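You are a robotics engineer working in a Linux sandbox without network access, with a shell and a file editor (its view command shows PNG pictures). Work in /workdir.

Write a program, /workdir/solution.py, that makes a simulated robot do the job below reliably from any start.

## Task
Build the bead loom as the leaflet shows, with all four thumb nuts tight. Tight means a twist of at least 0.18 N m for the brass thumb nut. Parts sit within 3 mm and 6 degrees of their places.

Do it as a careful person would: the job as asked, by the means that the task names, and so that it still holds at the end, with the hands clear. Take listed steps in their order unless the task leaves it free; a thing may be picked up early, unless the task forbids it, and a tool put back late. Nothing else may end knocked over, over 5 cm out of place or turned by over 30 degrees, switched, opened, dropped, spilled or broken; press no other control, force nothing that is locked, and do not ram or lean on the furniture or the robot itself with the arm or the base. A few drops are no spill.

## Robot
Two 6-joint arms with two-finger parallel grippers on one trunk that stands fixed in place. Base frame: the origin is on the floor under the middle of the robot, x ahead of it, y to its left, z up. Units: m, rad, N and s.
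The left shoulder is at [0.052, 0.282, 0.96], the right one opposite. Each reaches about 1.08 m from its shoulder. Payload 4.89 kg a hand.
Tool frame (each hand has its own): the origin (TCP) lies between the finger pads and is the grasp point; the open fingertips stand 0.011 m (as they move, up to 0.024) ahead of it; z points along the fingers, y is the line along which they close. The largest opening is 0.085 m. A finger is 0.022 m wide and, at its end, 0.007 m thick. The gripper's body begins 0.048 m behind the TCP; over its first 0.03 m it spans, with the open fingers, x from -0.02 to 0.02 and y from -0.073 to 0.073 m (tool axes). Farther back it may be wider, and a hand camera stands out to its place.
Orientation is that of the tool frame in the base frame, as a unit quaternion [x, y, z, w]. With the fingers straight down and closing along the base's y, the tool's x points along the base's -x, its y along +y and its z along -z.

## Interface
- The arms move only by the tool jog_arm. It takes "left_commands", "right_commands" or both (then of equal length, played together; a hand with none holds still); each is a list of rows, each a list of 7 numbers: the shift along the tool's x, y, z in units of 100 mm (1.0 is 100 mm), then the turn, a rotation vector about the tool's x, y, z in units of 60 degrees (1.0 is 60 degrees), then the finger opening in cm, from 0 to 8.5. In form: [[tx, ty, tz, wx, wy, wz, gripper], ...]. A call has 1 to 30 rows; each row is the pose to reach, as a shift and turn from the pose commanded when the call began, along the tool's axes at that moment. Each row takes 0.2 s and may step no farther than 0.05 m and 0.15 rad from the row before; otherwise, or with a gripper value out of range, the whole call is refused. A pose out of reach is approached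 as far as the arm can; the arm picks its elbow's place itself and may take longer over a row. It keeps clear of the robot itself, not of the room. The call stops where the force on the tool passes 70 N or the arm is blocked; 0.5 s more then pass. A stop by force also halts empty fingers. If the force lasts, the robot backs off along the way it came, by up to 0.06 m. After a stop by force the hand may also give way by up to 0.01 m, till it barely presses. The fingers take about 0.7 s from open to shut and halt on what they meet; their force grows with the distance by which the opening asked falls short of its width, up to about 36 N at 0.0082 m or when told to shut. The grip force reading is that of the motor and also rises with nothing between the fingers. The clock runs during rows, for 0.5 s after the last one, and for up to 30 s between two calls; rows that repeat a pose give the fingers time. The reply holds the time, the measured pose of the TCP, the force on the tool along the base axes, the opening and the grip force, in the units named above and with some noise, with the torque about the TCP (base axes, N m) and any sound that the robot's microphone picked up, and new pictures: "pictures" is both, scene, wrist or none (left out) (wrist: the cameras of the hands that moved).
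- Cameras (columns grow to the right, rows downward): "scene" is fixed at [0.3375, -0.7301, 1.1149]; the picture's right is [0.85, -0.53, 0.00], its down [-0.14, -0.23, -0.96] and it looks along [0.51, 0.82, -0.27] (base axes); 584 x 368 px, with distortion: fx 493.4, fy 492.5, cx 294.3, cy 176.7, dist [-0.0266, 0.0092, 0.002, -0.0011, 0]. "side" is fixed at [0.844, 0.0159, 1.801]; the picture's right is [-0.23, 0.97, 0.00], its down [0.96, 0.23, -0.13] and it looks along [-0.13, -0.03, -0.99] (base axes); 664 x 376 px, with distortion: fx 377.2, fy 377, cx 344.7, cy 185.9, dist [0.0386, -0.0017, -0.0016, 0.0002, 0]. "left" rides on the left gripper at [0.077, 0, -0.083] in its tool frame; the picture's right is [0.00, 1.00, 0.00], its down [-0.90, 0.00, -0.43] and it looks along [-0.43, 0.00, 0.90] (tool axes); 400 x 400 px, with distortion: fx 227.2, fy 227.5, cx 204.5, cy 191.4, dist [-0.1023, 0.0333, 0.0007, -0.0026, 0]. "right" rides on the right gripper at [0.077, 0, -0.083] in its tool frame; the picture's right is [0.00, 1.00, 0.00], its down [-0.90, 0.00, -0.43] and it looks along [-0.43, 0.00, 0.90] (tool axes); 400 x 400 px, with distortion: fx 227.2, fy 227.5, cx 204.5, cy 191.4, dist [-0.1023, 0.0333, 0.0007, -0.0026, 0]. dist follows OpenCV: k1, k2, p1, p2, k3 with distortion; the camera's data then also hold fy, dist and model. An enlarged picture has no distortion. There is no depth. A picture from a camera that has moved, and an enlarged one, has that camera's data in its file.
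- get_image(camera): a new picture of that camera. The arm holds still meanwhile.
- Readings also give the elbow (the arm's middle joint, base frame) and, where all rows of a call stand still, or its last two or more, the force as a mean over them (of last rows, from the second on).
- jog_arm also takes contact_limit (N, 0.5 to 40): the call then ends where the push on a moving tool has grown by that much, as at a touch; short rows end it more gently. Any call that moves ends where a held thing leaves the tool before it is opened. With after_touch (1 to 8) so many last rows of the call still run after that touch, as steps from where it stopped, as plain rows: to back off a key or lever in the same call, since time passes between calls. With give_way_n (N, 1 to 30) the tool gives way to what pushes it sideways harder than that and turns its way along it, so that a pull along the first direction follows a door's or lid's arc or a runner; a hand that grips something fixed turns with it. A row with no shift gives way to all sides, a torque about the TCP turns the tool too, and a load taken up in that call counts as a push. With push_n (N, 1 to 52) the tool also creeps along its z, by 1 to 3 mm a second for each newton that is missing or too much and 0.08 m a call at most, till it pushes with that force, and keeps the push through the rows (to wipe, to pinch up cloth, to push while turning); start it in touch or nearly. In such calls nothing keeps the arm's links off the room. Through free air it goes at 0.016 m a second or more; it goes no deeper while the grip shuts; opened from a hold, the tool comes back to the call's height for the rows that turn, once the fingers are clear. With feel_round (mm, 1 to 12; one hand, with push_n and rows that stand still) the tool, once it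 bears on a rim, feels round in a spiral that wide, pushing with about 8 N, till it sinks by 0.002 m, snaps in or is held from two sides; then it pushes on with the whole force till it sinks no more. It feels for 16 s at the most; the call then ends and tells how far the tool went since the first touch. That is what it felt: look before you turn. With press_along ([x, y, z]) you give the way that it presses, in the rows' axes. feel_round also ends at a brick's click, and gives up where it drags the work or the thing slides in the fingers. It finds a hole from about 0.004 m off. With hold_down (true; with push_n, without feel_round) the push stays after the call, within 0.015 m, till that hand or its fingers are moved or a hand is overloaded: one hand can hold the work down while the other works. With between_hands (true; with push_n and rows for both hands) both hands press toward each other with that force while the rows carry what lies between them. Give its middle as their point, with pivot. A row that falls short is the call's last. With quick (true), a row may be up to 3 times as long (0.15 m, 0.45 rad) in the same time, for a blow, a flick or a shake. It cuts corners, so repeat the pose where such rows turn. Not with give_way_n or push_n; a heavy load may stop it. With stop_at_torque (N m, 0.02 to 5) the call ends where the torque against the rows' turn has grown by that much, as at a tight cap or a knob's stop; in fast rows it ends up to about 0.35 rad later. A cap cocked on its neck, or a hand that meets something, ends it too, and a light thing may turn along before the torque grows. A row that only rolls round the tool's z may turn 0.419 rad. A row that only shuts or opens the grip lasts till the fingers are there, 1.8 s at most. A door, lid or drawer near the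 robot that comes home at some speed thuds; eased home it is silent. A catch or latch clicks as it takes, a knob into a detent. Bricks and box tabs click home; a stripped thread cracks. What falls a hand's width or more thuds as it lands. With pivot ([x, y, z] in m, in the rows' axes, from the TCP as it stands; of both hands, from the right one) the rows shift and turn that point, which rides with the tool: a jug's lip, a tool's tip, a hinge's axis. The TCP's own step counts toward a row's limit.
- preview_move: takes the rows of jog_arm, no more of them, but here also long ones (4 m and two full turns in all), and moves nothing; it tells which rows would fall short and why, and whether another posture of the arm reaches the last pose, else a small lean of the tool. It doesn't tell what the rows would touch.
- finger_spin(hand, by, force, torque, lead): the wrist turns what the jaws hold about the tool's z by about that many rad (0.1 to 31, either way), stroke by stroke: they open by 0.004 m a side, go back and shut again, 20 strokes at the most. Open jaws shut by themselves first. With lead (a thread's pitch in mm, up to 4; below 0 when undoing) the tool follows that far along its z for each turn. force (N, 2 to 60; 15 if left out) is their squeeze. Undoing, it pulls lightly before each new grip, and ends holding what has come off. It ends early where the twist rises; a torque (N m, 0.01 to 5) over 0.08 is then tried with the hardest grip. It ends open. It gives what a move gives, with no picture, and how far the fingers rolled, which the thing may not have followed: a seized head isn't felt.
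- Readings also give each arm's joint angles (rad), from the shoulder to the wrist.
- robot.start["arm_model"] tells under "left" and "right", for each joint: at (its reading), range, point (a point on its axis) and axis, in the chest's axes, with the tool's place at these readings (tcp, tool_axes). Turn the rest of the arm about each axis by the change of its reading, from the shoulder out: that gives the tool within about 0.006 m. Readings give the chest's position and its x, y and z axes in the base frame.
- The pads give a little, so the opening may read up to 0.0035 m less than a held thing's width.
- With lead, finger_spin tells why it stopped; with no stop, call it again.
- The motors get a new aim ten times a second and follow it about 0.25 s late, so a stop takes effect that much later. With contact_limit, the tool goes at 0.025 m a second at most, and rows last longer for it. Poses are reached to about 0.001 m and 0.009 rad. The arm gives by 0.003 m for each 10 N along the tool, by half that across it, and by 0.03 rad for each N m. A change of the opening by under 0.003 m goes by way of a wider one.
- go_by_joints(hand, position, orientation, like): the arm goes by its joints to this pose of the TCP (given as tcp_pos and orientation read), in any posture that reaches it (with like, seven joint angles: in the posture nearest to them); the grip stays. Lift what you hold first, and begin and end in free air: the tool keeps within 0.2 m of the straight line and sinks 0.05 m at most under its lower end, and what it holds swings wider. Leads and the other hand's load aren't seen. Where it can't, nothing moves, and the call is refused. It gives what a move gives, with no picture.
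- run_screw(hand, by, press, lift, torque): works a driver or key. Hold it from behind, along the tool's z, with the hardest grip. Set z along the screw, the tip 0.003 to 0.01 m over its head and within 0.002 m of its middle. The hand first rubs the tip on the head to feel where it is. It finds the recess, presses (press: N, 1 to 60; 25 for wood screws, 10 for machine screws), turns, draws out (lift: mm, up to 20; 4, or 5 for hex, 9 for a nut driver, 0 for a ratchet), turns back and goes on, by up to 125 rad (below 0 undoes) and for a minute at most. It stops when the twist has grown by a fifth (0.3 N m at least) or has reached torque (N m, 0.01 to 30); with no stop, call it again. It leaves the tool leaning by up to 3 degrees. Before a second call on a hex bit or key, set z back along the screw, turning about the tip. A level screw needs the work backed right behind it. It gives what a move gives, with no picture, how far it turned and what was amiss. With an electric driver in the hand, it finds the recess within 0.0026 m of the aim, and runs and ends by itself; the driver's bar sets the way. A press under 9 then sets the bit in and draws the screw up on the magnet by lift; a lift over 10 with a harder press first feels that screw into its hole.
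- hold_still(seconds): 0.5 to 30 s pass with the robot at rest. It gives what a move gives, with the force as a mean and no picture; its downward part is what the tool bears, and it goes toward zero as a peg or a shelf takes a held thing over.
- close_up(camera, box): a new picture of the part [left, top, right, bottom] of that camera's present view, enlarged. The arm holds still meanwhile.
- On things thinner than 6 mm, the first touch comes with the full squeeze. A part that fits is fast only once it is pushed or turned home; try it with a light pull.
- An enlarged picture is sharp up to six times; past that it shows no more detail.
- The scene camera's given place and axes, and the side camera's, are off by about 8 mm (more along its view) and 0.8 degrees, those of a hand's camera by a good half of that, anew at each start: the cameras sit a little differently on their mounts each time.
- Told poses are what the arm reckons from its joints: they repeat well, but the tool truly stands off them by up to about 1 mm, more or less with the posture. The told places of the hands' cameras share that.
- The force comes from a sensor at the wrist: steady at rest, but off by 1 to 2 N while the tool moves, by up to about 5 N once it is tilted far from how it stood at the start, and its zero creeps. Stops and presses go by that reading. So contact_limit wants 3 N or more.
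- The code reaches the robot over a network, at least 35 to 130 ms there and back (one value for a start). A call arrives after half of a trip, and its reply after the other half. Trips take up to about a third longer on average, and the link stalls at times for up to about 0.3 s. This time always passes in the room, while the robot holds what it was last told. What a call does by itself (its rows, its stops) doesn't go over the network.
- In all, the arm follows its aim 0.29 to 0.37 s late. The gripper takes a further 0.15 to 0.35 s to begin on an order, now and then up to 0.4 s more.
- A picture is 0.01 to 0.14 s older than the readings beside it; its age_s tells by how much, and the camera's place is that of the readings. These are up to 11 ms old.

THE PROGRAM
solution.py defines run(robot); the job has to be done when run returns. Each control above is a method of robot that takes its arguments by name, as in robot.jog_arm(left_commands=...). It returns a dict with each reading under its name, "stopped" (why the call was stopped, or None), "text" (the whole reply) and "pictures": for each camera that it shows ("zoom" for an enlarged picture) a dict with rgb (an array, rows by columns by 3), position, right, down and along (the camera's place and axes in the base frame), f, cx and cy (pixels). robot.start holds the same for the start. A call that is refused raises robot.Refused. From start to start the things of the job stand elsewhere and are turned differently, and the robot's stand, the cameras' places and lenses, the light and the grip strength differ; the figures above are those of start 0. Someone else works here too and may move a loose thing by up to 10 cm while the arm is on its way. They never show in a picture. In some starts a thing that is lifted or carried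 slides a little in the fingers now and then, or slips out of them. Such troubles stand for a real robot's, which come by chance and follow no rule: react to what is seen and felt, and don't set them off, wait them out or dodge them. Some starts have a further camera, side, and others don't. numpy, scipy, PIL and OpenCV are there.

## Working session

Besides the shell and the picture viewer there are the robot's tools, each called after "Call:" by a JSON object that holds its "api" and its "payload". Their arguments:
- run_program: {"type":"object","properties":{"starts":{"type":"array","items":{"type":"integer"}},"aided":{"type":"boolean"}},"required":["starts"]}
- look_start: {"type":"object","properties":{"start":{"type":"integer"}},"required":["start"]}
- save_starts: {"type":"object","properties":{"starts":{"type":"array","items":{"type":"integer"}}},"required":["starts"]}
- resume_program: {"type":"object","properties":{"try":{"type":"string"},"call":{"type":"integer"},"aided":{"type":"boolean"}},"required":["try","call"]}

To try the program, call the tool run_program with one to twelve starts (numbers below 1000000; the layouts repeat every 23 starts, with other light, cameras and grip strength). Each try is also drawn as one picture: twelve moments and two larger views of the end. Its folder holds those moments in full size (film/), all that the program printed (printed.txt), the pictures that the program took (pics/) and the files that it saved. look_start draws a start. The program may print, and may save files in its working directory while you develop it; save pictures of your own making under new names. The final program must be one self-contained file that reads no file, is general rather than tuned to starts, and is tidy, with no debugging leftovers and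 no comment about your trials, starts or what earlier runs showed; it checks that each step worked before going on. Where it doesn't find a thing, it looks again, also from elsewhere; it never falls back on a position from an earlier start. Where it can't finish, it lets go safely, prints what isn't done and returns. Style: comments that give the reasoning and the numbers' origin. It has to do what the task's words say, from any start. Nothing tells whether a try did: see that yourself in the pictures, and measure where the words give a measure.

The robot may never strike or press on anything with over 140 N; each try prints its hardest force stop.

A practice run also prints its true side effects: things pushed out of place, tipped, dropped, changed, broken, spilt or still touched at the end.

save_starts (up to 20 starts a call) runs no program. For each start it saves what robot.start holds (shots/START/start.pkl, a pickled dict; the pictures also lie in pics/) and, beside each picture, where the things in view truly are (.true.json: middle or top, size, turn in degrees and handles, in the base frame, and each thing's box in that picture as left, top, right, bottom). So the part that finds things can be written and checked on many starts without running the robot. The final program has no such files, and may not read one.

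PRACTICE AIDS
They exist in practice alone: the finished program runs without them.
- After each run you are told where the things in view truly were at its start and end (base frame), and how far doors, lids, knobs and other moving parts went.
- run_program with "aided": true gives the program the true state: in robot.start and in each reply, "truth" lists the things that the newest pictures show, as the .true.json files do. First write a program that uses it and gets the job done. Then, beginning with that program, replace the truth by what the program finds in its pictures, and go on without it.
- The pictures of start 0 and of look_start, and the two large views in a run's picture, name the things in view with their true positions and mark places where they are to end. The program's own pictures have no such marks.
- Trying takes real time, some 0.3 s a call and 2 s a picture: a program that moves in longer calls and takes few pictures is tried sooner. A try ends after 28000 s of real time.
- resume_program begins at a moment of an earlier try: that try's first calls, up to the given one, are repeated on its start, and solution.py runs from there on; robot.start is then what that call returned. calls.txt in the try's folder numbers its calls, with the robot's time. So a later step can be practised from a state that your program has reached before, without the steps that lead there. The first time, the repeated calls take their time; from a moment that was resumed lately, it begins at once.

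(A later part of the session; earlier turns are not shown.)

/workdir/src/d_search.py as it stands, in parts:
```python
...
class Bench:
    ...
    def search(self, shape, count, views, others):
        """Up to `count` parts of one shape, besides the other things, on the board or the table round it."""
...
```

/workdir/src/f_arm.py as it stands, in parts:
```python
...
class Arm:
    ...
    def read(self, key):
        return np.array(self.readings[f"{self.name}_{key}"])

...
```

```bash
cd /workdir; for s in 5 2; do for n in $(grep -n "^ *!! the \(rail is not\|right arm was\|left arm was\)" runs/017_start$s/log.txt | cut -d: -f1 | awk 'NR==1||$1>p+3{print} {p=$1}'); do echo "== $s $n"; sed -n $((n-14)),$((n+1))p runs/017_start$s/log.txt | cut -c1-200;  sed -n $((n+1)),$((n+70))p runs/017_start$s/log.txt | grep "^    [a-z ]*@\|sits_in" | cut -c1-150; done; done
```

```text
== 5 368
  #191 t=363.7 R 4rows  [843.7 -14.1 871.3] F [-0.4 -1.9 -0.4] Tz -0.020 w 25.6 j -1.26 
  #192 t=None get_image {'camera': 'right'}
  > refit_loom . . = 0.7534 base@[803.9 -15.  750.4] yaw 91.1 tilt 0.0 s=0.83 err [-0.1 -0.   0.4] true yaw -89.0 tilt 0
  > sits_in 7 . = 0.8913 
> fetch [right rail@[ 859.9 -215.5  762.4] yaw -0.0 tilt 0.0 s=0.98 err [-0.1 -0.5  0.4] true yaw 0.0 tilt 0 cost 0.00 lean 0.00]
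  #193 t=368.4 R 19rows  [ 859.9 -215.9  809.4] F [ 0.1 -1.  -0.1] Tz 0.000 w 35.7 j 0.09 
  > sight right rail@[ 859.9 -215.5  762.4] yaw -0.0 tilt 0.0 s=0.98 err [-0.1 -0.5  0.4] true yaw 0.0 tilt 0
    #194 t=None get_image {'camera': 'right'}
  < sight = T[ 859.9 -215.5  762.4]/-0.1/0.0 err [-0.1 -0.5  0.4] true yaw 0.0 tilt 0
  #195 t=369.6 R 2rows  [ 860.1 -215.6  794.8] F [ 0.4 -0.6  0.2] Tz 0.000 w 35.7 j 0.09 
  > take [right rail@[ 859.9 -215.5  762.4] yaw -0.1 tilt 0.0 s=0.98 err [-0.1 -0.5  0.4] true yaw 0.0 tilt 0 cost 0.00 lean 0.00] T[ 859.9 -215.5  783.9]/179.9/0.0
    #196 t=370.9 R 3rows {'contact_limit': 4} [ 860.3 -215.7  783.5] F [ 0.7 -0.4  0. ] Tz -0.030 w 35.7 j 0.09 
    #197 t=372.4 R 1rows  [ 860.3 -215.7  783.4] F [ 0.3 -0.7 -0.2] Tz 0.000 w 16.0 j 0.09 
  #198 t=373.7 R 3rows  [ 860.2 -215.6  795.9] F [-0.3 -0.9  0.2] Tz 0.000 w 0.0 j 0.09 
  !! the rail is not between the fingers
> free_hands
  > sits_in 8 . = 0.0758 
    rail@[ 859.8 -216.7  762.4] yaw 0.1 tilt 0.0 s=0.86 err [-0.2 -0.7  0.4] true yaw 0.0 tilt 0
    nut@[730.3 216.6 757.4] yaw 6.6 tilt 0.0 s=0.94 err [ 0.3 -0.4  0.4] true yaw -11.0 tilt 0
    nut@[685.5 134.3 749.7] yaw -82.9 tilt 21.9 s=0.90 err [ 0.5 -0.7  0.7] true yaw -81.0 tilt 22
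    nut@[ 818.6 -420.9  747.4] yaw -5.3 tilt 0.0 s=0.91 err [-1.4  1.1  0.4] true yaw 116.0 tilt 0
    nut@[ 738.4 -370.7  757.4] yaw 8.4 tilt 0.0 s=0.86 err [-0.6  0.3  0.4] true yaw 146.0 tilt 0
  > sits_in 8 . = 0.7518 
== 2 299
  > sits_in 8 . = 0.7803 
> fetch [left rail@[760.2 385.4 761.9] yaw 45.0 tilt 0.0 s=0.97 err [ 0.2  0.4 -0.1] true yaw 45.0 tilt 0 cost 0.12 lean 0.00]
  #147 t=274.8 L 19rows  [752.  377.3 808.6] F [-0.3 -0.4  0.3] Tz 0.000 w 36.0 j 0.65 
  > sight left rail@[760.2 385.4 761.9] yaw 45.0 tilt 0.0 s=0.97 err [ 0.2  0.4 -0.1] true yaw 45.0 tilt 0
    #148 t=None get_image {'camera': 'left'}
  < sight = T[760.7 386.  761.9]/45.0/0.0 err [ 0.7  1.  -0.1] true yaw 45.0 tilt 0
  #149 t=276.2 L 2rows  [752.4 377.2 794. ] F [ 0.5 -0.4  0.4] Tz 0.010 w 36.0 j 0.65 
  > take [left rail@[760.7 386.  761.9] yaw 45.0 tilt 0.0 s=0.97 err [ 0.7  1.  -0.1] true yaw 45.0 tilt 0 cost 0.12 lean 0.00] T[752.2 377.5 783.3]/-135.0/0.0
    #150 t=277.5 L 3rows {'contact_limit': 4} [752.4 377.4 783. ] F [0.  0.2 0. ] Tz 0.010 w 36.0 j 0.65 
    #151 t=279.1 L 1rows  [752.4 377.4 782.9] F [ 0.4  0.1 -0.1] Tz 0.010 w 15.8 j 0.65 
  #152 t=280.5 L 3rows  [752.4 377.5 795.2] F [-0.3  0.  -1.2] Tz -0.020 w 15.8 j 0.65 
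< fetch = True 
> insert [left rail@[760.7 386.  761.9] yaw 45.0 tilt 0.0 s=0.97 err [  0.7   1.  -13.1] true yaw 45.0 tilt 0 cost 0.12 lean 0.00] 7
  #153 t=282.6 L 20rows  [747.1 397.1 872.2] F [ 0.5  0.1 -0.3] Tz -0.020 w 0.0 j 0.49 STOP stopped in row 8 (left hand): the held thing left the tool; the comman
  !! the left arm was stopped (stopped in row 8 (left hand): the held thing left the tool; the commanded pose is now the measured one)
> free_hands
  > sits_in 7 . = 0.0130 
    rail@[775.9 368.2 761.9] yaw 46.1 tilt 0.0 s=0.86 err [-0.1  0.2 -0.1] true yaw 46.0 tilt 180
    nut@[798.5 195.6 756.9] yaw 40.1 tilt 0.0 s=0.96 err [-0.5  0.6 -0.1] true yaw 78.0 tilt 0
    nut@[467.1 408.9 746.9] yaw 37.3 tilt 0.0 s=0.84 err [ 0.1 -0.1 -0.1] true yaw 28.0 tilt 0
    nut@[573.7 296.5 746.9] yaw 50.6 tilt 0.0 s=0.81 err [ 0.7  0.5 -0.1] true yaw 41.0 tilt 0
    nut@[668.9 355.2 756.9] yaw 34.5 tilt 0.0 s=0.89 err [-0.1  0.2 -0.1] true yaw -149.0 tilt 0
  > sits_in 7 . = 0.8185 
```

```bash
cd /workdir; for s in 11 12; do n=$(grep -n "take_stock" runs/017_start$s/log.txt | cut -d: -f1 | tr '\n' ' '); echo "== $s $n"; grep -n "^> take_stock\|^    nut@\|^> relocate\|^  > relocate\|^> start_nut\|!!" runs/017_start$s/log.txt | cut -c1-170 | head -42; done
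```

```text
== 11 29 1059 
29:> take_stock .
40:    nut@[ 760.4 -294.1  749. ] yaw -10.3 tilt 20.3 s=0.89 err [0.4 0.9 0. ] true yaw -76.0 tilt 23
41:    nut@[799.2 -68.  757. ] yaw 5.8 tilt 0.0 s=0.85 err [0.2 0.  0. ] true yaw 12.0 tilt 0
42:    nut@[696.9 -34.1 757. ] yaw -1.8 tilt 0.0 s=0.76 err [-0.1 -0.1  0. ] true yaw 81.0 tilt 0
43:    nut@[687.2 271.3 751.4] yaw -92.6 tilt 52.3 s=0.77 err [ 0.2 -0.7  0.4] true yaw -155.0 tilt 51
45:  > relocate [left dish@[747.1 117.7 759. ] yaw 147.1 tilt 0.0 s=0.83 err [ 0.1 -0.3  0. ] true yaw 147.0 tilt 0 cost 1.26 lean 0.65]
68:  > relocate [right nut@[799.2 -68.  757. ] yaw 5.8 tilt 0.0 s=0.85 err [0.2 0.  0. ] true yaw 12.0 tilt 0 cost 0.00 lean 0.00]
91:  > relocate [left base@[925.   74.7 750. ] yaw 90.0 tilt 0.0 s=0.77 err [ 0.  -0.3  0. ] true yaw -90.0 tilt 0 cost 0.00 lean 0.00]
113:> relocate [left dish@[719.5 474.7 749. ] yaw -0.2 tilt 0.0 s=0.83 err [ 0.5 -0.3  0. ] true yaw 180.0 tilt 0 cost 0.91 lean 0.15]
397:> start_nut [right nut@[ 820.1 -325.5  747. ] yaw 5.7 tilt 0.0 s=0.85 err [  0.1   0.5 -12. ] true yaw -23.0 tilt 0 cost 0.00 lean 0.00] 9
444:> start_nut [left nut@[697.1 -33.6 757. ] yaw 4.1 tilt 0.0 s=0.76 err [  0.1  -0.6 -12. ] true yaw 80.0 tilt 1 cost 0.00 lean 0.00] 10
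989:> relocate [left nut@[687.2 271.3 751.4] yaw -92.6 tilt 52.3 s=0.77 err [ 1.2 -0.7  0.4] true yaw -158.0 tilt 47 cost 0.22 lean 0.76]
1022:> start_nut [left nut@[720.1 274.8 757. ] yaw 6.2 tilt 0.0 s=0.77 err [  0.1  -0.2 -12. ] true yaw -165.0 tilt 0 cost 0.00 lean 0.00] 11
1059:> take_stock .
1083:    nut@[ 760.4 -295.   749. ] yaw 8.0 tilt 18.4 s=0.88 err [ 0.4  0.  -0. ] true yaw -75.0 tilt 22
1084:> relocate [right nut@[ 760.4 -295.   749. ] yaw 8.0 tilt 18.4 s=0.88 err [ 0.4  0.  -0. ] true yaw -75.0 tilt 22 cost 0.22 lean 0.47]
1116:> start_nut [right nut@[ 760.7 -324.4  747. ] yaw 10.9 tilt 0.0 s=0.88 err [  0.7   0.6 -12. ] true yaw 6.0 tilt 0 cost 0.00 lean 0.00] 12
== 12 29 82 656 1910 3135 
29:> take_stock .
40:    nut@[686.5 187.6 751.5] yaw -86.0 tilt 45.2 s=0.85 err [0.5 0.6 0.5] true yaw -117.0 tilt 47
41:    nut@[677.8  27.6 747. ] yaw 3.9 tilt 0.0 s=0.84 err [-0.2 -0.4 -0. ] true yaw -176.0 tilt 0
42:    nut@[ 681.5 -246.3  747.9] yaw -81.8 tilt 16.6 s=0.87 err [-0.5  0.7 -1.1] true yaw 83.0 tilt 16
43:    nut@[835.4 -88.2 757. ] yaw 1.8 tilt 0.0 s=0.91 err [-0.6 -0.2 -0. ] true yaw -27.0 tilt 0
45:  > relocate [left dish@[805.9  37.6 759. ] yaw 113.0 tilt 0.0 s=0.86 err [-0.1 -0.4 -0. ] true yaw -67.0 tilt 0 cost 1.26 lean 0.65]
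68:  > relocate [right nut@[835.4 -88.2 757. ] yaw 1.8 tilt 0.0 s=0.91 err [-0.6 -0.2 -0. ] true yaw -27.0 tilt 0 cost 0.00 lean 0.00]
75:        !! the nut is not where it was expected
76:      !! the nut is not where it was expected
77:    !! the nut is not where it was expected
78:  !! the nut is not where it was expected
82:> take_stock .
115:    nut@[686.5 187.6 751.2] yaw -88.2 tilt 45.0 s=0.82 err [0.5 0.6 0.2] true yaw -117.0 tilt 46
116:    nut@[741.5 -54.5 757. ] yaw -2.2 tilt 0.0 s=0.82 err [ 0.5  0.5 -0. ] true yaw 2.0 tilt 0
117:    nut@[677.9  28.  747. ] yaw -1.4 tilt 0.0 s=0.81 err [-0.1  0.  -0. ] true yaw -176.0 tilt 0
118:    nut@[ 681.8 -246.3  747.8] yaw -79.6 tilt 11.2 s=0.85 err [-0.2  0.7 -1.2] true yaw 83.0 tilt 16
120:  > relocate [left nut@[741.5 -54.5 757. ] yaw -2.2 tilt 0.0 s=0.82 err [ 0.5  0.5 -0. ] true yaw 2.0 tilt 0 cost 0.00 lean 0.00]
143:  > relocate [left base@[925.   24.8 750. ] yaw 89.9 tilt 0.0 s=0.82 err [-0.  -0.2 -0. ] true yaw -90.0 tilt 0 cost 0.00 lean 0.00]
164:> relocate [left dish@[721.7 424.3 749. ] yaw 0.0 tilt 0.0 s=0.87 err [ 0.7  0.3 -0. ] true yaw 0.0 tilt 0 cost 0.91 lean 0.15]
467:> start_nut [right nut@[677.6  27.9 747. ] yaw 9.2 tilt 0.0 s=0.81 err [ -0.4  -0.1 -13. ] true yaw -176.0 tilt 0 cost 0.00 lean 0.00] 9
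514:> start_nut [left nut@[740.1 265.5 757. ] yaw 7.1 tilt 0.0 s=0.82 err [  0.1  -0.5 -12. ] true yaw -11.0 tilt 1 cost 0.00 lean 0.00] 10
586:> relocate [left nut@[686.5 187.6 751.2] yaw -88.2 tilt 45.0 s=0.82 err [0.5 0.6 1.2] true yaw -118.0 tilt 45 cost 0.22 lean 0.64]
619:> start_nut [left nut@[719.9 184.3 757. ] yaw -7.3 tilt 0.0 s=0.82 err [ -0.1   0.3 -12. ] true yaw -144.0 tilt 0 cost 0.00 lean 0.00] 11
656:> take_stock .
680:    nut@[ 681.1 -245.8  747. ] yaw 4.4 tilt 0.0 s=0.85 err [-0.9  1.2 -0. ] true yaw 81.0 tilt 0
681:> relocate [right nut@[ 681.1 -245.8  747. ] yaw 4.4 tilt 0.0 s=0.85 err [-0.9  1.2 -0. ] true yaw 81.0 tilt 0 cost 0.68 lean 0.45]
713:> start_nut [right nut@[ 719.1 -255.6  757. ] yaw 0.3 tilt 0.0 s=0.85 err [  0.1   0.4 -12. ] true yaw 76.0 tilt 0 cost 0.00 lean 0.00] 12
1910:> take_stock .
3135:> take_stock .
```

```bash
cd /workdir; for n in $(grep -n "^ *!! " runs/017_start5/log.txt | cut -d: -f1 | awk 'NR==1||$1>p+3{print} {p=$1}' | tail -2); do echo "== $n"; sed -n $((n-13)),$((n+1))p runs/017_start5/log.txt | cut -c1-200;  sed -n $((n+1)),$((n+70))p runs/017_start5/log.txt | grep "^    [a-z ]*@\|sits_in" | cut -c1-150; done;  grep -h "nut_height = " runs/017*/log.txt | awk '{print $4*1000}' | python3 -c "
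import sys,numpy as np; v=np.array([float(x) for x in sys.stdin]); print(len(v),v.mean(),v.std(),v.min(),v.max())"; grep -c wiggle runs/017*/log.txt;  grep -h "> screw" runs/017*/log.txt | awk '$NF>0.004{print $NF}' | tr '\n' ' '
```

```text
== 368
  #192 t=None get_image {'camera': 'right'}
  > refit_loom . . = 0.7534 base@[803.9 -15.  750.4] yaw 91.1 tilt 0.0 s=0.83 err [-0.1 -0.   0.4] true yaw -89.0 tilt 0
  > sits_in 7 . = 0.8913 
> fetch [right rail@[ 859.9 -215.5  762.4] yaw -0.0 tilt 0.0 s=0.98 err [-0.1 -0.5  0.4] true yaw 0.0 tilt 0 cost 0.00 lean 0.00]
  #193 t=368.4 R 19rows  [ 859.9 -215.9  809.4] F [ 0.1 -1.  -0.1] Tz 0.000 w 35.7 j 0.09 
  > sight right rail@[ 859.9 -215.5  762.4] yaw -0.0 tilt 0.0 s=0.98 err [-0.1 -0.5  0.4] true yaw 0.0 tilt 0
    #194 t=None get_image {'camera': 'right'}
  < sight = T[ 859.9 -215.5  762.4]/-0.1/0.0 err [-0.1 -0.5  0.4] true yaw 0.0 tilt 0
  #195 t=369.6 R 2rows  [ 860.1 -215.6  794.8] F [ 0.4 -0.6  0.2] Tz 0.000 w 35.7 j 0.09 
  > take [right rail@[ 859.9 -215.5  762.4] yaw -0.1 tilt 0.0 s=0.98 err [-0.1 -0.5  0.4] true yaw 0.0 tilt 0 cost 0.00 lean 0.00] T[ 859.9 -215.5  783.9]/179.9/0.0
    #196 t=370.9 R 3rows {'contact_limit': 4} [ 860.3 -215.7  783.5] F [ 0.7 -0.4  0. ] Tz -0.030 w 35.7 j 0.09 
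    #197 t=372.4 R 1rows  [ 860.3 -215.7  783.4] F [ 0.3 -0.7 -0.2] Tz 0.000 w 16.0 j 0.09 
  #198 t=373.7 R 3rows  [ 860.2 -215.6  795.9] F [-0.3 -0.9  0.2] Tz 0.000 w 0.0 j 0.09 
  !! the rail is not between the fingers
> free_hands
  > sits_in 8 . = 0.0758 
    rail@[ 859.8 -216.7  762.4] yaw 0.1 tilt 0.0 s=0.86 err [-0.2 -0.7  0.4] true yaw 0.0 tilt 0
    nut@[730.3 216.6 757.4] yaw 6.6 tilt 0.0 s=0.94 err [ 0.3 -0.4  0.4] true yaw -11.0 tilt 0
    nut@[685.5 134.3 749.7] yaw -82.9 tilt 21.9 s=0.90 err [ 0.5 -0.7  0.7] true yaw -81.0 tilt 22
    nut@[ 818.6 -420.9  747.4] yaw -5.3 tilt 0.0 s=0.91 err [-1.4  1.1  0.4] true yaw 116.0 tilt 0
    nut@[ 738.4 -370.7  757.4] yaw 8.4 tilt 0.0 s=0.86 err [-0.6  0.3  0.4] true yaw 146.0 tilt 0
  > sits_in 8 . = 0.7518 
== 544
  < nut_height = 0.0024 
  #305 t=650.4 L 11rows {'contact_limit': 4} [843.2  34.  858.2] F [0.  0.9 0.7] Tz 0.030 w 42.0 j 2.85 
  > screw left 10 0.0024
    #306 t=652.3 L 30rows {'stop_at_torque': 0.12} [843.3  34.5 858.2] F [0.9 0.9 1.1] Tz -0.160 w 25.2 j 2.72 STOP stopped in row 4 (left hand): the torque grew by the amount asked; the
    #307 t=654.0 L 3rows  [843.3  34.3 855.4] F [0.1 0.1 0.2] Tz 0.030 w 34.4 j 2.86 
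    #308 t=657.1 L 30rows {'stop_at_torque': 0.27} [843.4  34.4 855.6] F [-1.4  0.   0.1] Tz -0.200 w 25.2 j 2.67 STOP stopped in row 7 (left hand): the torque grew by the amount asked; the
    #309 t=658.4 L 1rows  [843.4  34.4 855.6] F [-0.1  0.6  0.4] Tz 0.030 w 35.3 j 2.68 
    #310 t=659.5 L 2rows  [843.4  34.6 880.7] F [0.  0.  0.9] Tz 0.010 w 35.3 j 2.68 
    #311 t=None get_image {'camera': 'left'}
    > refit_loom . = 0.8281 base@[804.3 -15.8 750.4] yaw 91.0 tilt 0.0 s=0.82 err [0.3 0.2 0.4] true yaw -89.0 tilt 0
    > nut_height left 10
      #312 t=None close_up {'camera': 'left', 'box': [144, 144, 263, 263]}
    < nut_height = 0.0030 
    !! the nut is not down on the rail
  !! the nut is not down on the rail
  > sits_in 11 . = 0.0332 
  > sits_in 12 . = 0.0088 
    nut@[ 818.6 -421.9  747.4] yaw 5.7 tilt 0.0 s=0.95 err [-1.4  0.1  0.4] true yaw 116.0 tilt 0
    nut@[685.  134.4 749. ] yaw -84.4 tilt 19.4 s=0.91 err [-0.  -0.6 -0. ] true yaw -81.0 tilt 22
586 2.071501706484642 0.6041298123763352 -1.5 3.3
runs/017_start0/log.txt:0
runs/017_start11/log.txt:0
runs/017_start12/log.txt:2
runs/017_start17/log.txt:2
runs/017_start2/log.txt:3
runs/017_start5/log.txt:2
0.0065 0.0056 0.0058 0.0065 0.0059 0.0062 0.0062 0.0054 0.0066 0.0066 0.0061 0.0061 0.0058 0.0065 0.0062 0.0061 0.0054 0.0064 0.0059 0.0066 
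```

```bash
cd /workdir; n=$(grep -n "held thing left" runs/017_start5/log.txt | head -1 | cut -d: -f1); sed -n $((n-10)),$((n+1))p runs/017_start5/log.txt | cut -c1-200;  sed -n $((n+1)),$((n+70))p runs/017_start5/log.txt | grep "^    [a-z ]*@\|sits_in" | cut -c1-150; grep -n "wiggle" -B4 -A2 runs/017_start2/log.txt runs/017_start12/log.txt runs/017_start17/log.txt| grep -v "^--" | cut -c1-200 | sed 's/runs.017_//' | head -60
```

```text
  > sight right rail@[ 859.9 -215.5  762.4] yaw -0.0 tilt 0.0 s=0.98 err [-0.1 -0.5  0.4] true yaw 0.0 tilt 0
    #194 t=None get_image {'camera': 'right'}
  < sight = T[ 859.9 -215.5  762.4]/-0.1/0.0 err [-0.1 -0.5  0.4] true yaw 0.0 tilt 0
  #195 t=369.6 R 2rows  [ 860.1 -215.6  794.8] F [ 0.4 -0.6  0.2] Tz 0.000 w 35.7 j 0.09 
  > take [right rail@[ 859.9 -215.5  762.4] yaw -0.1 tilt 0.0 s=0.98 err [-0.1 -0.5  0.4] true yaw 0.0 tilt 0 cost 0.00 lean 0.00] T[ 859.9 -215.5  783.9]/179.9/0.0
    #196 t=370.9 R 3rows {'contact_limit': 4} [ 860.3 -215.7  783.5] F [ 0.7 -0.4  0. ] Tz -0.030 w 35.7 j 0.09 
    #197 t=372.4 R 1rows  [ 860.3 -215.7  783.4] F [ 0.3 -0.7 -0.2] Tz 0.000 w 16.0 j 0.09 
  #198 t=373.7 R 3rows  [ 860.2 -215.6  795.9] F [-0.3 -0.9  0.2] Tz 0.000 w 0.0 j 0.09 
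  !! the rail is not between the fingers
> free_hands
  #199 t=374.5 R 5rows  [ 860.2 -216.1  795.9] F [ 0.1 -1.2  0.5] Tz 0.000 w 0.0 j 0.09 STOP stopped in row 2 (right hand): the held thing left the tool; the comma
  !! the right arm was stopped (stopped in row 2 (right hand): the held thing left the tool; the commanded pose is now the measured one)
  > sits_in 8 . = 0.0758 
    rail@[ 859.8 -216.7  762.4] yaw 0.1 tilt 0.0 s=0.86 err [-0.2 -0.7  0.4] true yaw 0.0 tilt 0
    nut@[730.3 216.6 757.4] yaw 6.6 tilt 0.0 s=0.94 err [ 0.3 -0.4  0.4] true yaw -11.0 tilt 0
    nut@[685.5 134.3 749.7] yaw -82.9 tilt 21.9 s=0.90 err [ 0.5 -0.7  0.7] true yaw -81.0 tilt 22
    nut@[ 818.6 -420.9  747.4] yaw -5.3 tilt 0.0 s=0.91 err [-1.4  1.1  0.4] true yaw 116.0 tilt 0
    nut@[ 738.4 -370.7  757.4] yaw 8.4 tilt 0.0 s=0.86 err [-0.6  0.3  0.4] true yaw 146.0 tilt 0
  > sits_in 8 . = 0.7518 
start2/log.txt-116-  < align = T[700.6 594.5 816.2]/135.2/0.1 
start2/log.txt-117-  > seat left T[700.6 594.5 816.2]/135.2/0.1 0.0662
start2/log.txt-118-    #61 t=121.2 L 2rows  [699.9 594.8 887. ] F [ 0.6 -0.3 -0.7] Tz 0.000 w 15.8 j -1.26 
start2/log.txt-119-    #62 t=124.0 L 12rows {'contact_limit': 4} [700.4 594.6 870.6] F [ 0.7 -0.6  0.5] Tz -0.020 w 15.8 j -1.25 STOP stopped in row 11 (left hand): the force on the tool chan
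start2/log.txt:120:    > wiggle left 0.0015
start2/log.txt-121-      #63 t=128.3 L 18rows {'push_n': 4} [700.1 594.7 855. ] F [-0.5 -1.2 -0.7] Tz -0.060 w 15.8 j -1.25 
start2/log.txt-122-    #64 t=130.5 L 7rows {'contact_limit': 4} [700.4 594.1 821.6] F [ 0.3 -0.5 -0.5] Tz 0.000 w 15.8 j -1.25 
start2/log.txt-205-  < align = T[616.8 623.3 830.8]/-134.6/0.2 
start2/log.txt-206-  > seat left T[616.8 623.3 830.8]/-134.6/0.2 0.0121
start2/log.txt-207-    #107 t=200.2 L 2rows  [617.4 623.2 846.9] F [0.4 0.  0.4] Tz -0.010 w 12.5 j 0.21 
start2/log.txt-208-    #108 t=202.3 L 14rows {'contact_limit': 4} [617.2 623.7 841.1] F [0.  0.3 1.3] Tz 0.000 w 12.5 j 0.21 STOP stopped in row 7 (left hand): the force on the tool changed b
start2/log.txt:209:    > wiggle left 0.0015
start2/log.txt-210-      #109 t=206.6 L 18rows {'push_n': 4} [617.3 623.6 840.8] F [ 1.1 -0.3  2.8] Tz -0.030 w 12.5 j 0.21 
start2/log.txt-211-    #110 t=207.9 L 10rows {'contact_limit': 4} [617.1 623.7 839.9] F [ 0.2 -0.3 -0.1] Tz -0.020 w 12.5 j 0.21 STOP stopped in row 3 (left hand): the force on the tool chang
start2/log.txt:212:    > wiggle left 0.0028
start2/log.txt-213-      #111 t=212.3 L 18rows {'push_n': 4} [616.9 624.2 839.3] F [0.2 0.2 4.4] Tz 0.000 w 12.5 j 0.21 
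start2/log.txt-214-    #112 t=213.9 L 9rows {'contact_limit': 4} [617.3 624.4 836.7] F [ 0.6 -0.1  1.1] Tz -0.010 w 12.5 j 0.22 STOP stopped in row 5 (left hand): the force on the tool change
start12/log.txt-229-  < align = T[844.7  15.7 816.1]/89.4/0.0 
start12/log.txt-230-  > seat left T[844.7  15.7 816.1]/89.4/0.0 0.0662
start12/log.txt-231-    #124 t=251.0 L 2rows  [845.1  15.9 886.1] F [-0.9 -0.1 -1.7] Tz -0.010 w 16.0 j -1.25 
start12/log.txt-232-    #125 t=253.6 L 12rows {'contact_limit': 4} [844.9  15.5 871.3] F [-1.2 -0.1  0.1] Tz 0.030 w 16.0 j -1.26 STOP stopped in row 10 (left hand): the force on the tool cha
start12/log.txt:233:    > wiggle left 0.0015
start12/log.txt-234-      #126 t=257.9 L 18rows {'push_n': 4} [845.5  16.  859.3] F [-0.7  0.  -1.8] Tz 0.000 w 16.0 j -1.26 
start12/log.txt-235-    #127 t=260.1 L 8rows {'contact_limit': 4} [845.   15.9 821.4] F [-0.6  0.1 -1.1] Tz 0.010 w 16.0 j -1.26 
start12/log.txt-444-  < align = T[764.7  41.7 842.8]/-90.4/0.0 
start12/log.txt-445-  > seat right T[764.7  41.7 842.8]/-90.4/0.0 0.0162
start12/log.txt-446-    #237 t=452.2 R 2rows  [764.4  42.  862.9] F [ 0.  -0.4 -0.3] Tz 0.000 w 16.0 j -1.15 
start12/log.txt-447-    #238 t=455.6 R 17rows {'contact_limit': 4} [765.   42.3 847.5] F [-0.4 -0.5  1.1] Tz 0.010 w 16.0 j -1.14 STOP stopped in row 15 (right hand): the force on the tool ch
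start12/log.txt:448:    > wiggle right 0.0015
start12/log.txt-449-      #239 t=459.9 R 18rows {'push_n': 4} [764.   42.3 842. ] F [0.5 1.4 1.7] Tz 0.030 w 16.0 j -1.14 
start12/log.txt-450-  < seat = True 
start17/log.txt-345-  < align = T[825.4  52.  843. ]/-89.8/0.0 
start17/log.txt-346-  > seat right T[825.4  52.  843. ]/-89.8/0.0 0.0162
start17/log.txt-347-    #177 t=340.0 R 2rows  [825.8  51.7 864.1] F [ 0.3  0.1 -0.5] Tz 0.020 w 16.1 j -1.17 
start17/log.txt-348-    #178 t=343.7 R 17rows {'contact_limit': 4} [825.3  51.8 847.6] F [ 0.  -0.4  0.9] Tz 0.020 w 16.1 j -1.18 STOP stopped in row 15 (right hand): the force on the tool ch
start17/log.txt:349:    > wiggle right 0.0015
start17/log.txt-350-      #179 t=348.1 R 18rows {'push_n': 4} [825.6  52.  842.4] F [-0.9 -1.2  4. ] Tz 0.080 w 16.1 j -1.17 
start17/log.txt-351-  < seat = True 
start17/log.txt-374-  < align = T[745.6  26.8 843.5]/-89.7/0.1 
start17/log.txt-375-  > seat right T[745.6  26.8 843.5]/-89.7/0.1 0.0162
start17/log.txt-376-    #191 t=369.8 R 2rows  [745.9  26.4 864. ] F [-0.3 -0.2  0.2] Tz 0.020 w 16.1 j -1.17 
start17/log.txt-377-    #192 t=373.2 R 17rows {'contact_limit': 4} [745.8  26.6 848.2] F [-0.1 -0.6  0.9] Tz 0.010 w 16.1 j -1.16 STOP stopped in row 14 (right hand): the force on the tool ch
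start17/log.txt:378:    > wiggle right 0.0015
start17/log.txt-379-      #193 t=377.6 R 18rows {'push_n': 4} [746.   27.2 842.6] F [-1.1 -1.3  4.8] Tz -0.020 w 16.1 j -1.16 
start17/log.txt-380-  < seat = True 
```

```bash
cd /workdir; sed -n 196,222p runs/017_start2/log.txt | cut -c1-200; cat > dev/relerr.py <<'E'
# relative error part - loom at each align, from the logs
import re,sys,glob,numpy as np,collections
R=collections.defaultdict(list)
for f in sorted(sum([glob.glob(f'/workdir/runs/{p}*/log.txt') for p in sys.argv[1:]],[])):
    L=open(f).read().split('\n')
    for i,l in enumerate(L):
        if '> see_held' in l and 'refit_loom' in L[i+1] and 'err' in l and 'err' in L[i+1]:
            g=lambda s:(np.array(re.search(r'err \[(.*?)\]',s).group(1).split(),float),float(re.search(r' yaw (\S+) tilt',s).group(1)),float(re.search(r'true yaw (\S+)',s).group(1)))
            (a,ya,ta),(b,yb,tb)=g(l),g(L[i+1]); name=re.search(r'= (.*?)@',l).group(1)
            c,s=np.cos(np.radians(yb)),np.sin(np.radians(yb)); d=a-b
            R[name].append((d[0]*c+d[1]*s,-d[0]*s+d[1]*c,d[2]))
for k,v in R.items(): v=np.array(v); print(k,len(v),'rms',np.sqrt((v**2).mean(0)).round(2),'max',np.abs(v).max(0).round(1),'mean z %.1f'%v[:,2].mean())
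E
python3 dev/relerr.py 017
```

```text
    #103 t=193.5 L 1rows  [895.4 356.7 785.3] F [-0.6  0.8  0.7] Tz -0.040 w 12.5 j 0.70 
  #104 t=194.8 L 3rows  [895.2 356.6 797. ] F [ 0.4 -0.2 -0.6] Tz -0.020 w 12.5 j 0.71 
< fetch = True 
> insert [left coil bar@[895.2 356.5 765.9] yaw 45.1 tilt 0.0 s=0.74 err [  0.2   0.5 -12.1] true yaw -45.0 tilt 13 cost 0.00 lean 0.00] 6
  #105 t=198.8 L 16rows  [616.2 623.  872.5] F [ 0.7 -0.2 -0.2] Tz -0.020 w 12.5 j 0.21 
  > align left T[80. -0. 61.]/-90.0/0.0
    #106 t=None get_image {'camera': 'left'}
    > see_held left . = coil bar@[615.1 621.7 852.6] yaw 45.3 tilt 0.2 s=0.75 err [-0.9 -1.3  1.6] true yaw -45.0 tilt 14 
    > refit_loom . . = 0.8064 base@[672.6 565.8 749.9] yaw 135.3 tilt 0.0 s=0.82 err [ 0.6 -0.2 -0.1] true yaw -45.0 tilt 0
  < align = T[616.8 623.3 830.8]/-134.6/0.2 
  > seat left T[616.8 623.3 830.8]/-134.6/0.2 0.0121
    #107 t=200.2 L 2rows  [617.4 623.2 846.9] F [0.4 0.  0.4] Tz -0.010 w 12.5 j 0.21 
    #108 t=202.3 L 14rows {'contact_limit': 4} [617.2 623.7 841.1] F [0.  0.3 1.3] Tz 0.000 w 12.5 j 0.21 STOP stopped in row 7 (left hand): the force on the tool changed by as much
    > wiggle left 0.0015
      #109 t=206.6 L 18rows {'push_n': 4} [617.3 623.6 840.8] F [ 1.1 -0.3  2.8] Tz -0.030 w 12.5 j 0.21 
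    #110 t=207.9 L 10rows {'contact_limit': 4} [617.1 623.7 839.9] F [ 0.2 -0.3 -0.1] Tz -0.020 w 12.5 j 0.21 STOP stopped in row 3 (left hand): the force on the tool changed by as much
    > wiggle left 0.0028
      #111 t=212.3 L 18rows {'push_n': 4} [616.9 624.2 839.3] F [0.2 0.2 4.4] Tz 0.000 w 12.5 j 0.21 
    #112 t=213.9 L 9rows {'contact_limit': 4} [617.3 624.4 836.7] F [ 0.6 -0.1  1.1] Tz -0.010 w 12.5 j 0.22 STOP stopped in row 5 (left hand): the force on the tool changed by as much
  < seat = False 
  #113 t=215.5 L 4rows  [617.3 622.9 872.7] F [ 0.5 -0.2 -0.8] Tz -0.020 w 12.5 j 0.22 
  #114 t=216.7 L 2rows  [617.3 622.9 872.7] F [ 0.3 -0.4 -0.6] Tz -0.030 w 12.5 j 0.22 
  > align left T[80. -0. 61.]/-90.0/0.0
    #115 t=None get_image {'camera': 'left'}
    > see_held left . = coil bar@[617.3 622.9 851.4] yaw 45.4 tilt 6.6 s=0.89 err [ 0.3 -0.1 -0.6] true yaw -43.0 tilt 14 
    > refit_loom . . = 0.7795 base@[671.9 566.1 749.9] yaw 135.2 tilt 0.0 s=0.82 err [-0.1  0.1 -0.1] true yaw -45.0 tilt 0
  < align = T[617.  624.2 832. ]/-134.8/6.6 
dish 5 rms [0.44 0.25 0.46] max [0.9 0.3 0.7] mean z -0.3
side 10 rms [0.48 0.49 0.65] max [0.7 0.9 1.3] mean z -0.3
roller 10 rms [0.39 0.61 0.56] max [0.9 0.9 1.2] mean z 0.3
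coil bar 11 rms [0.49 0.84 0.58] max [1.2 1.8 1.7] mean z 0.1
rail 10 rms [0.47 0.5  0.62] max [0.8 1.1 1.1] mean z -0.4
nut 20 rms [0.49 0.52 0.47] max [1.  1.5 1.1] mean z 0.1
```

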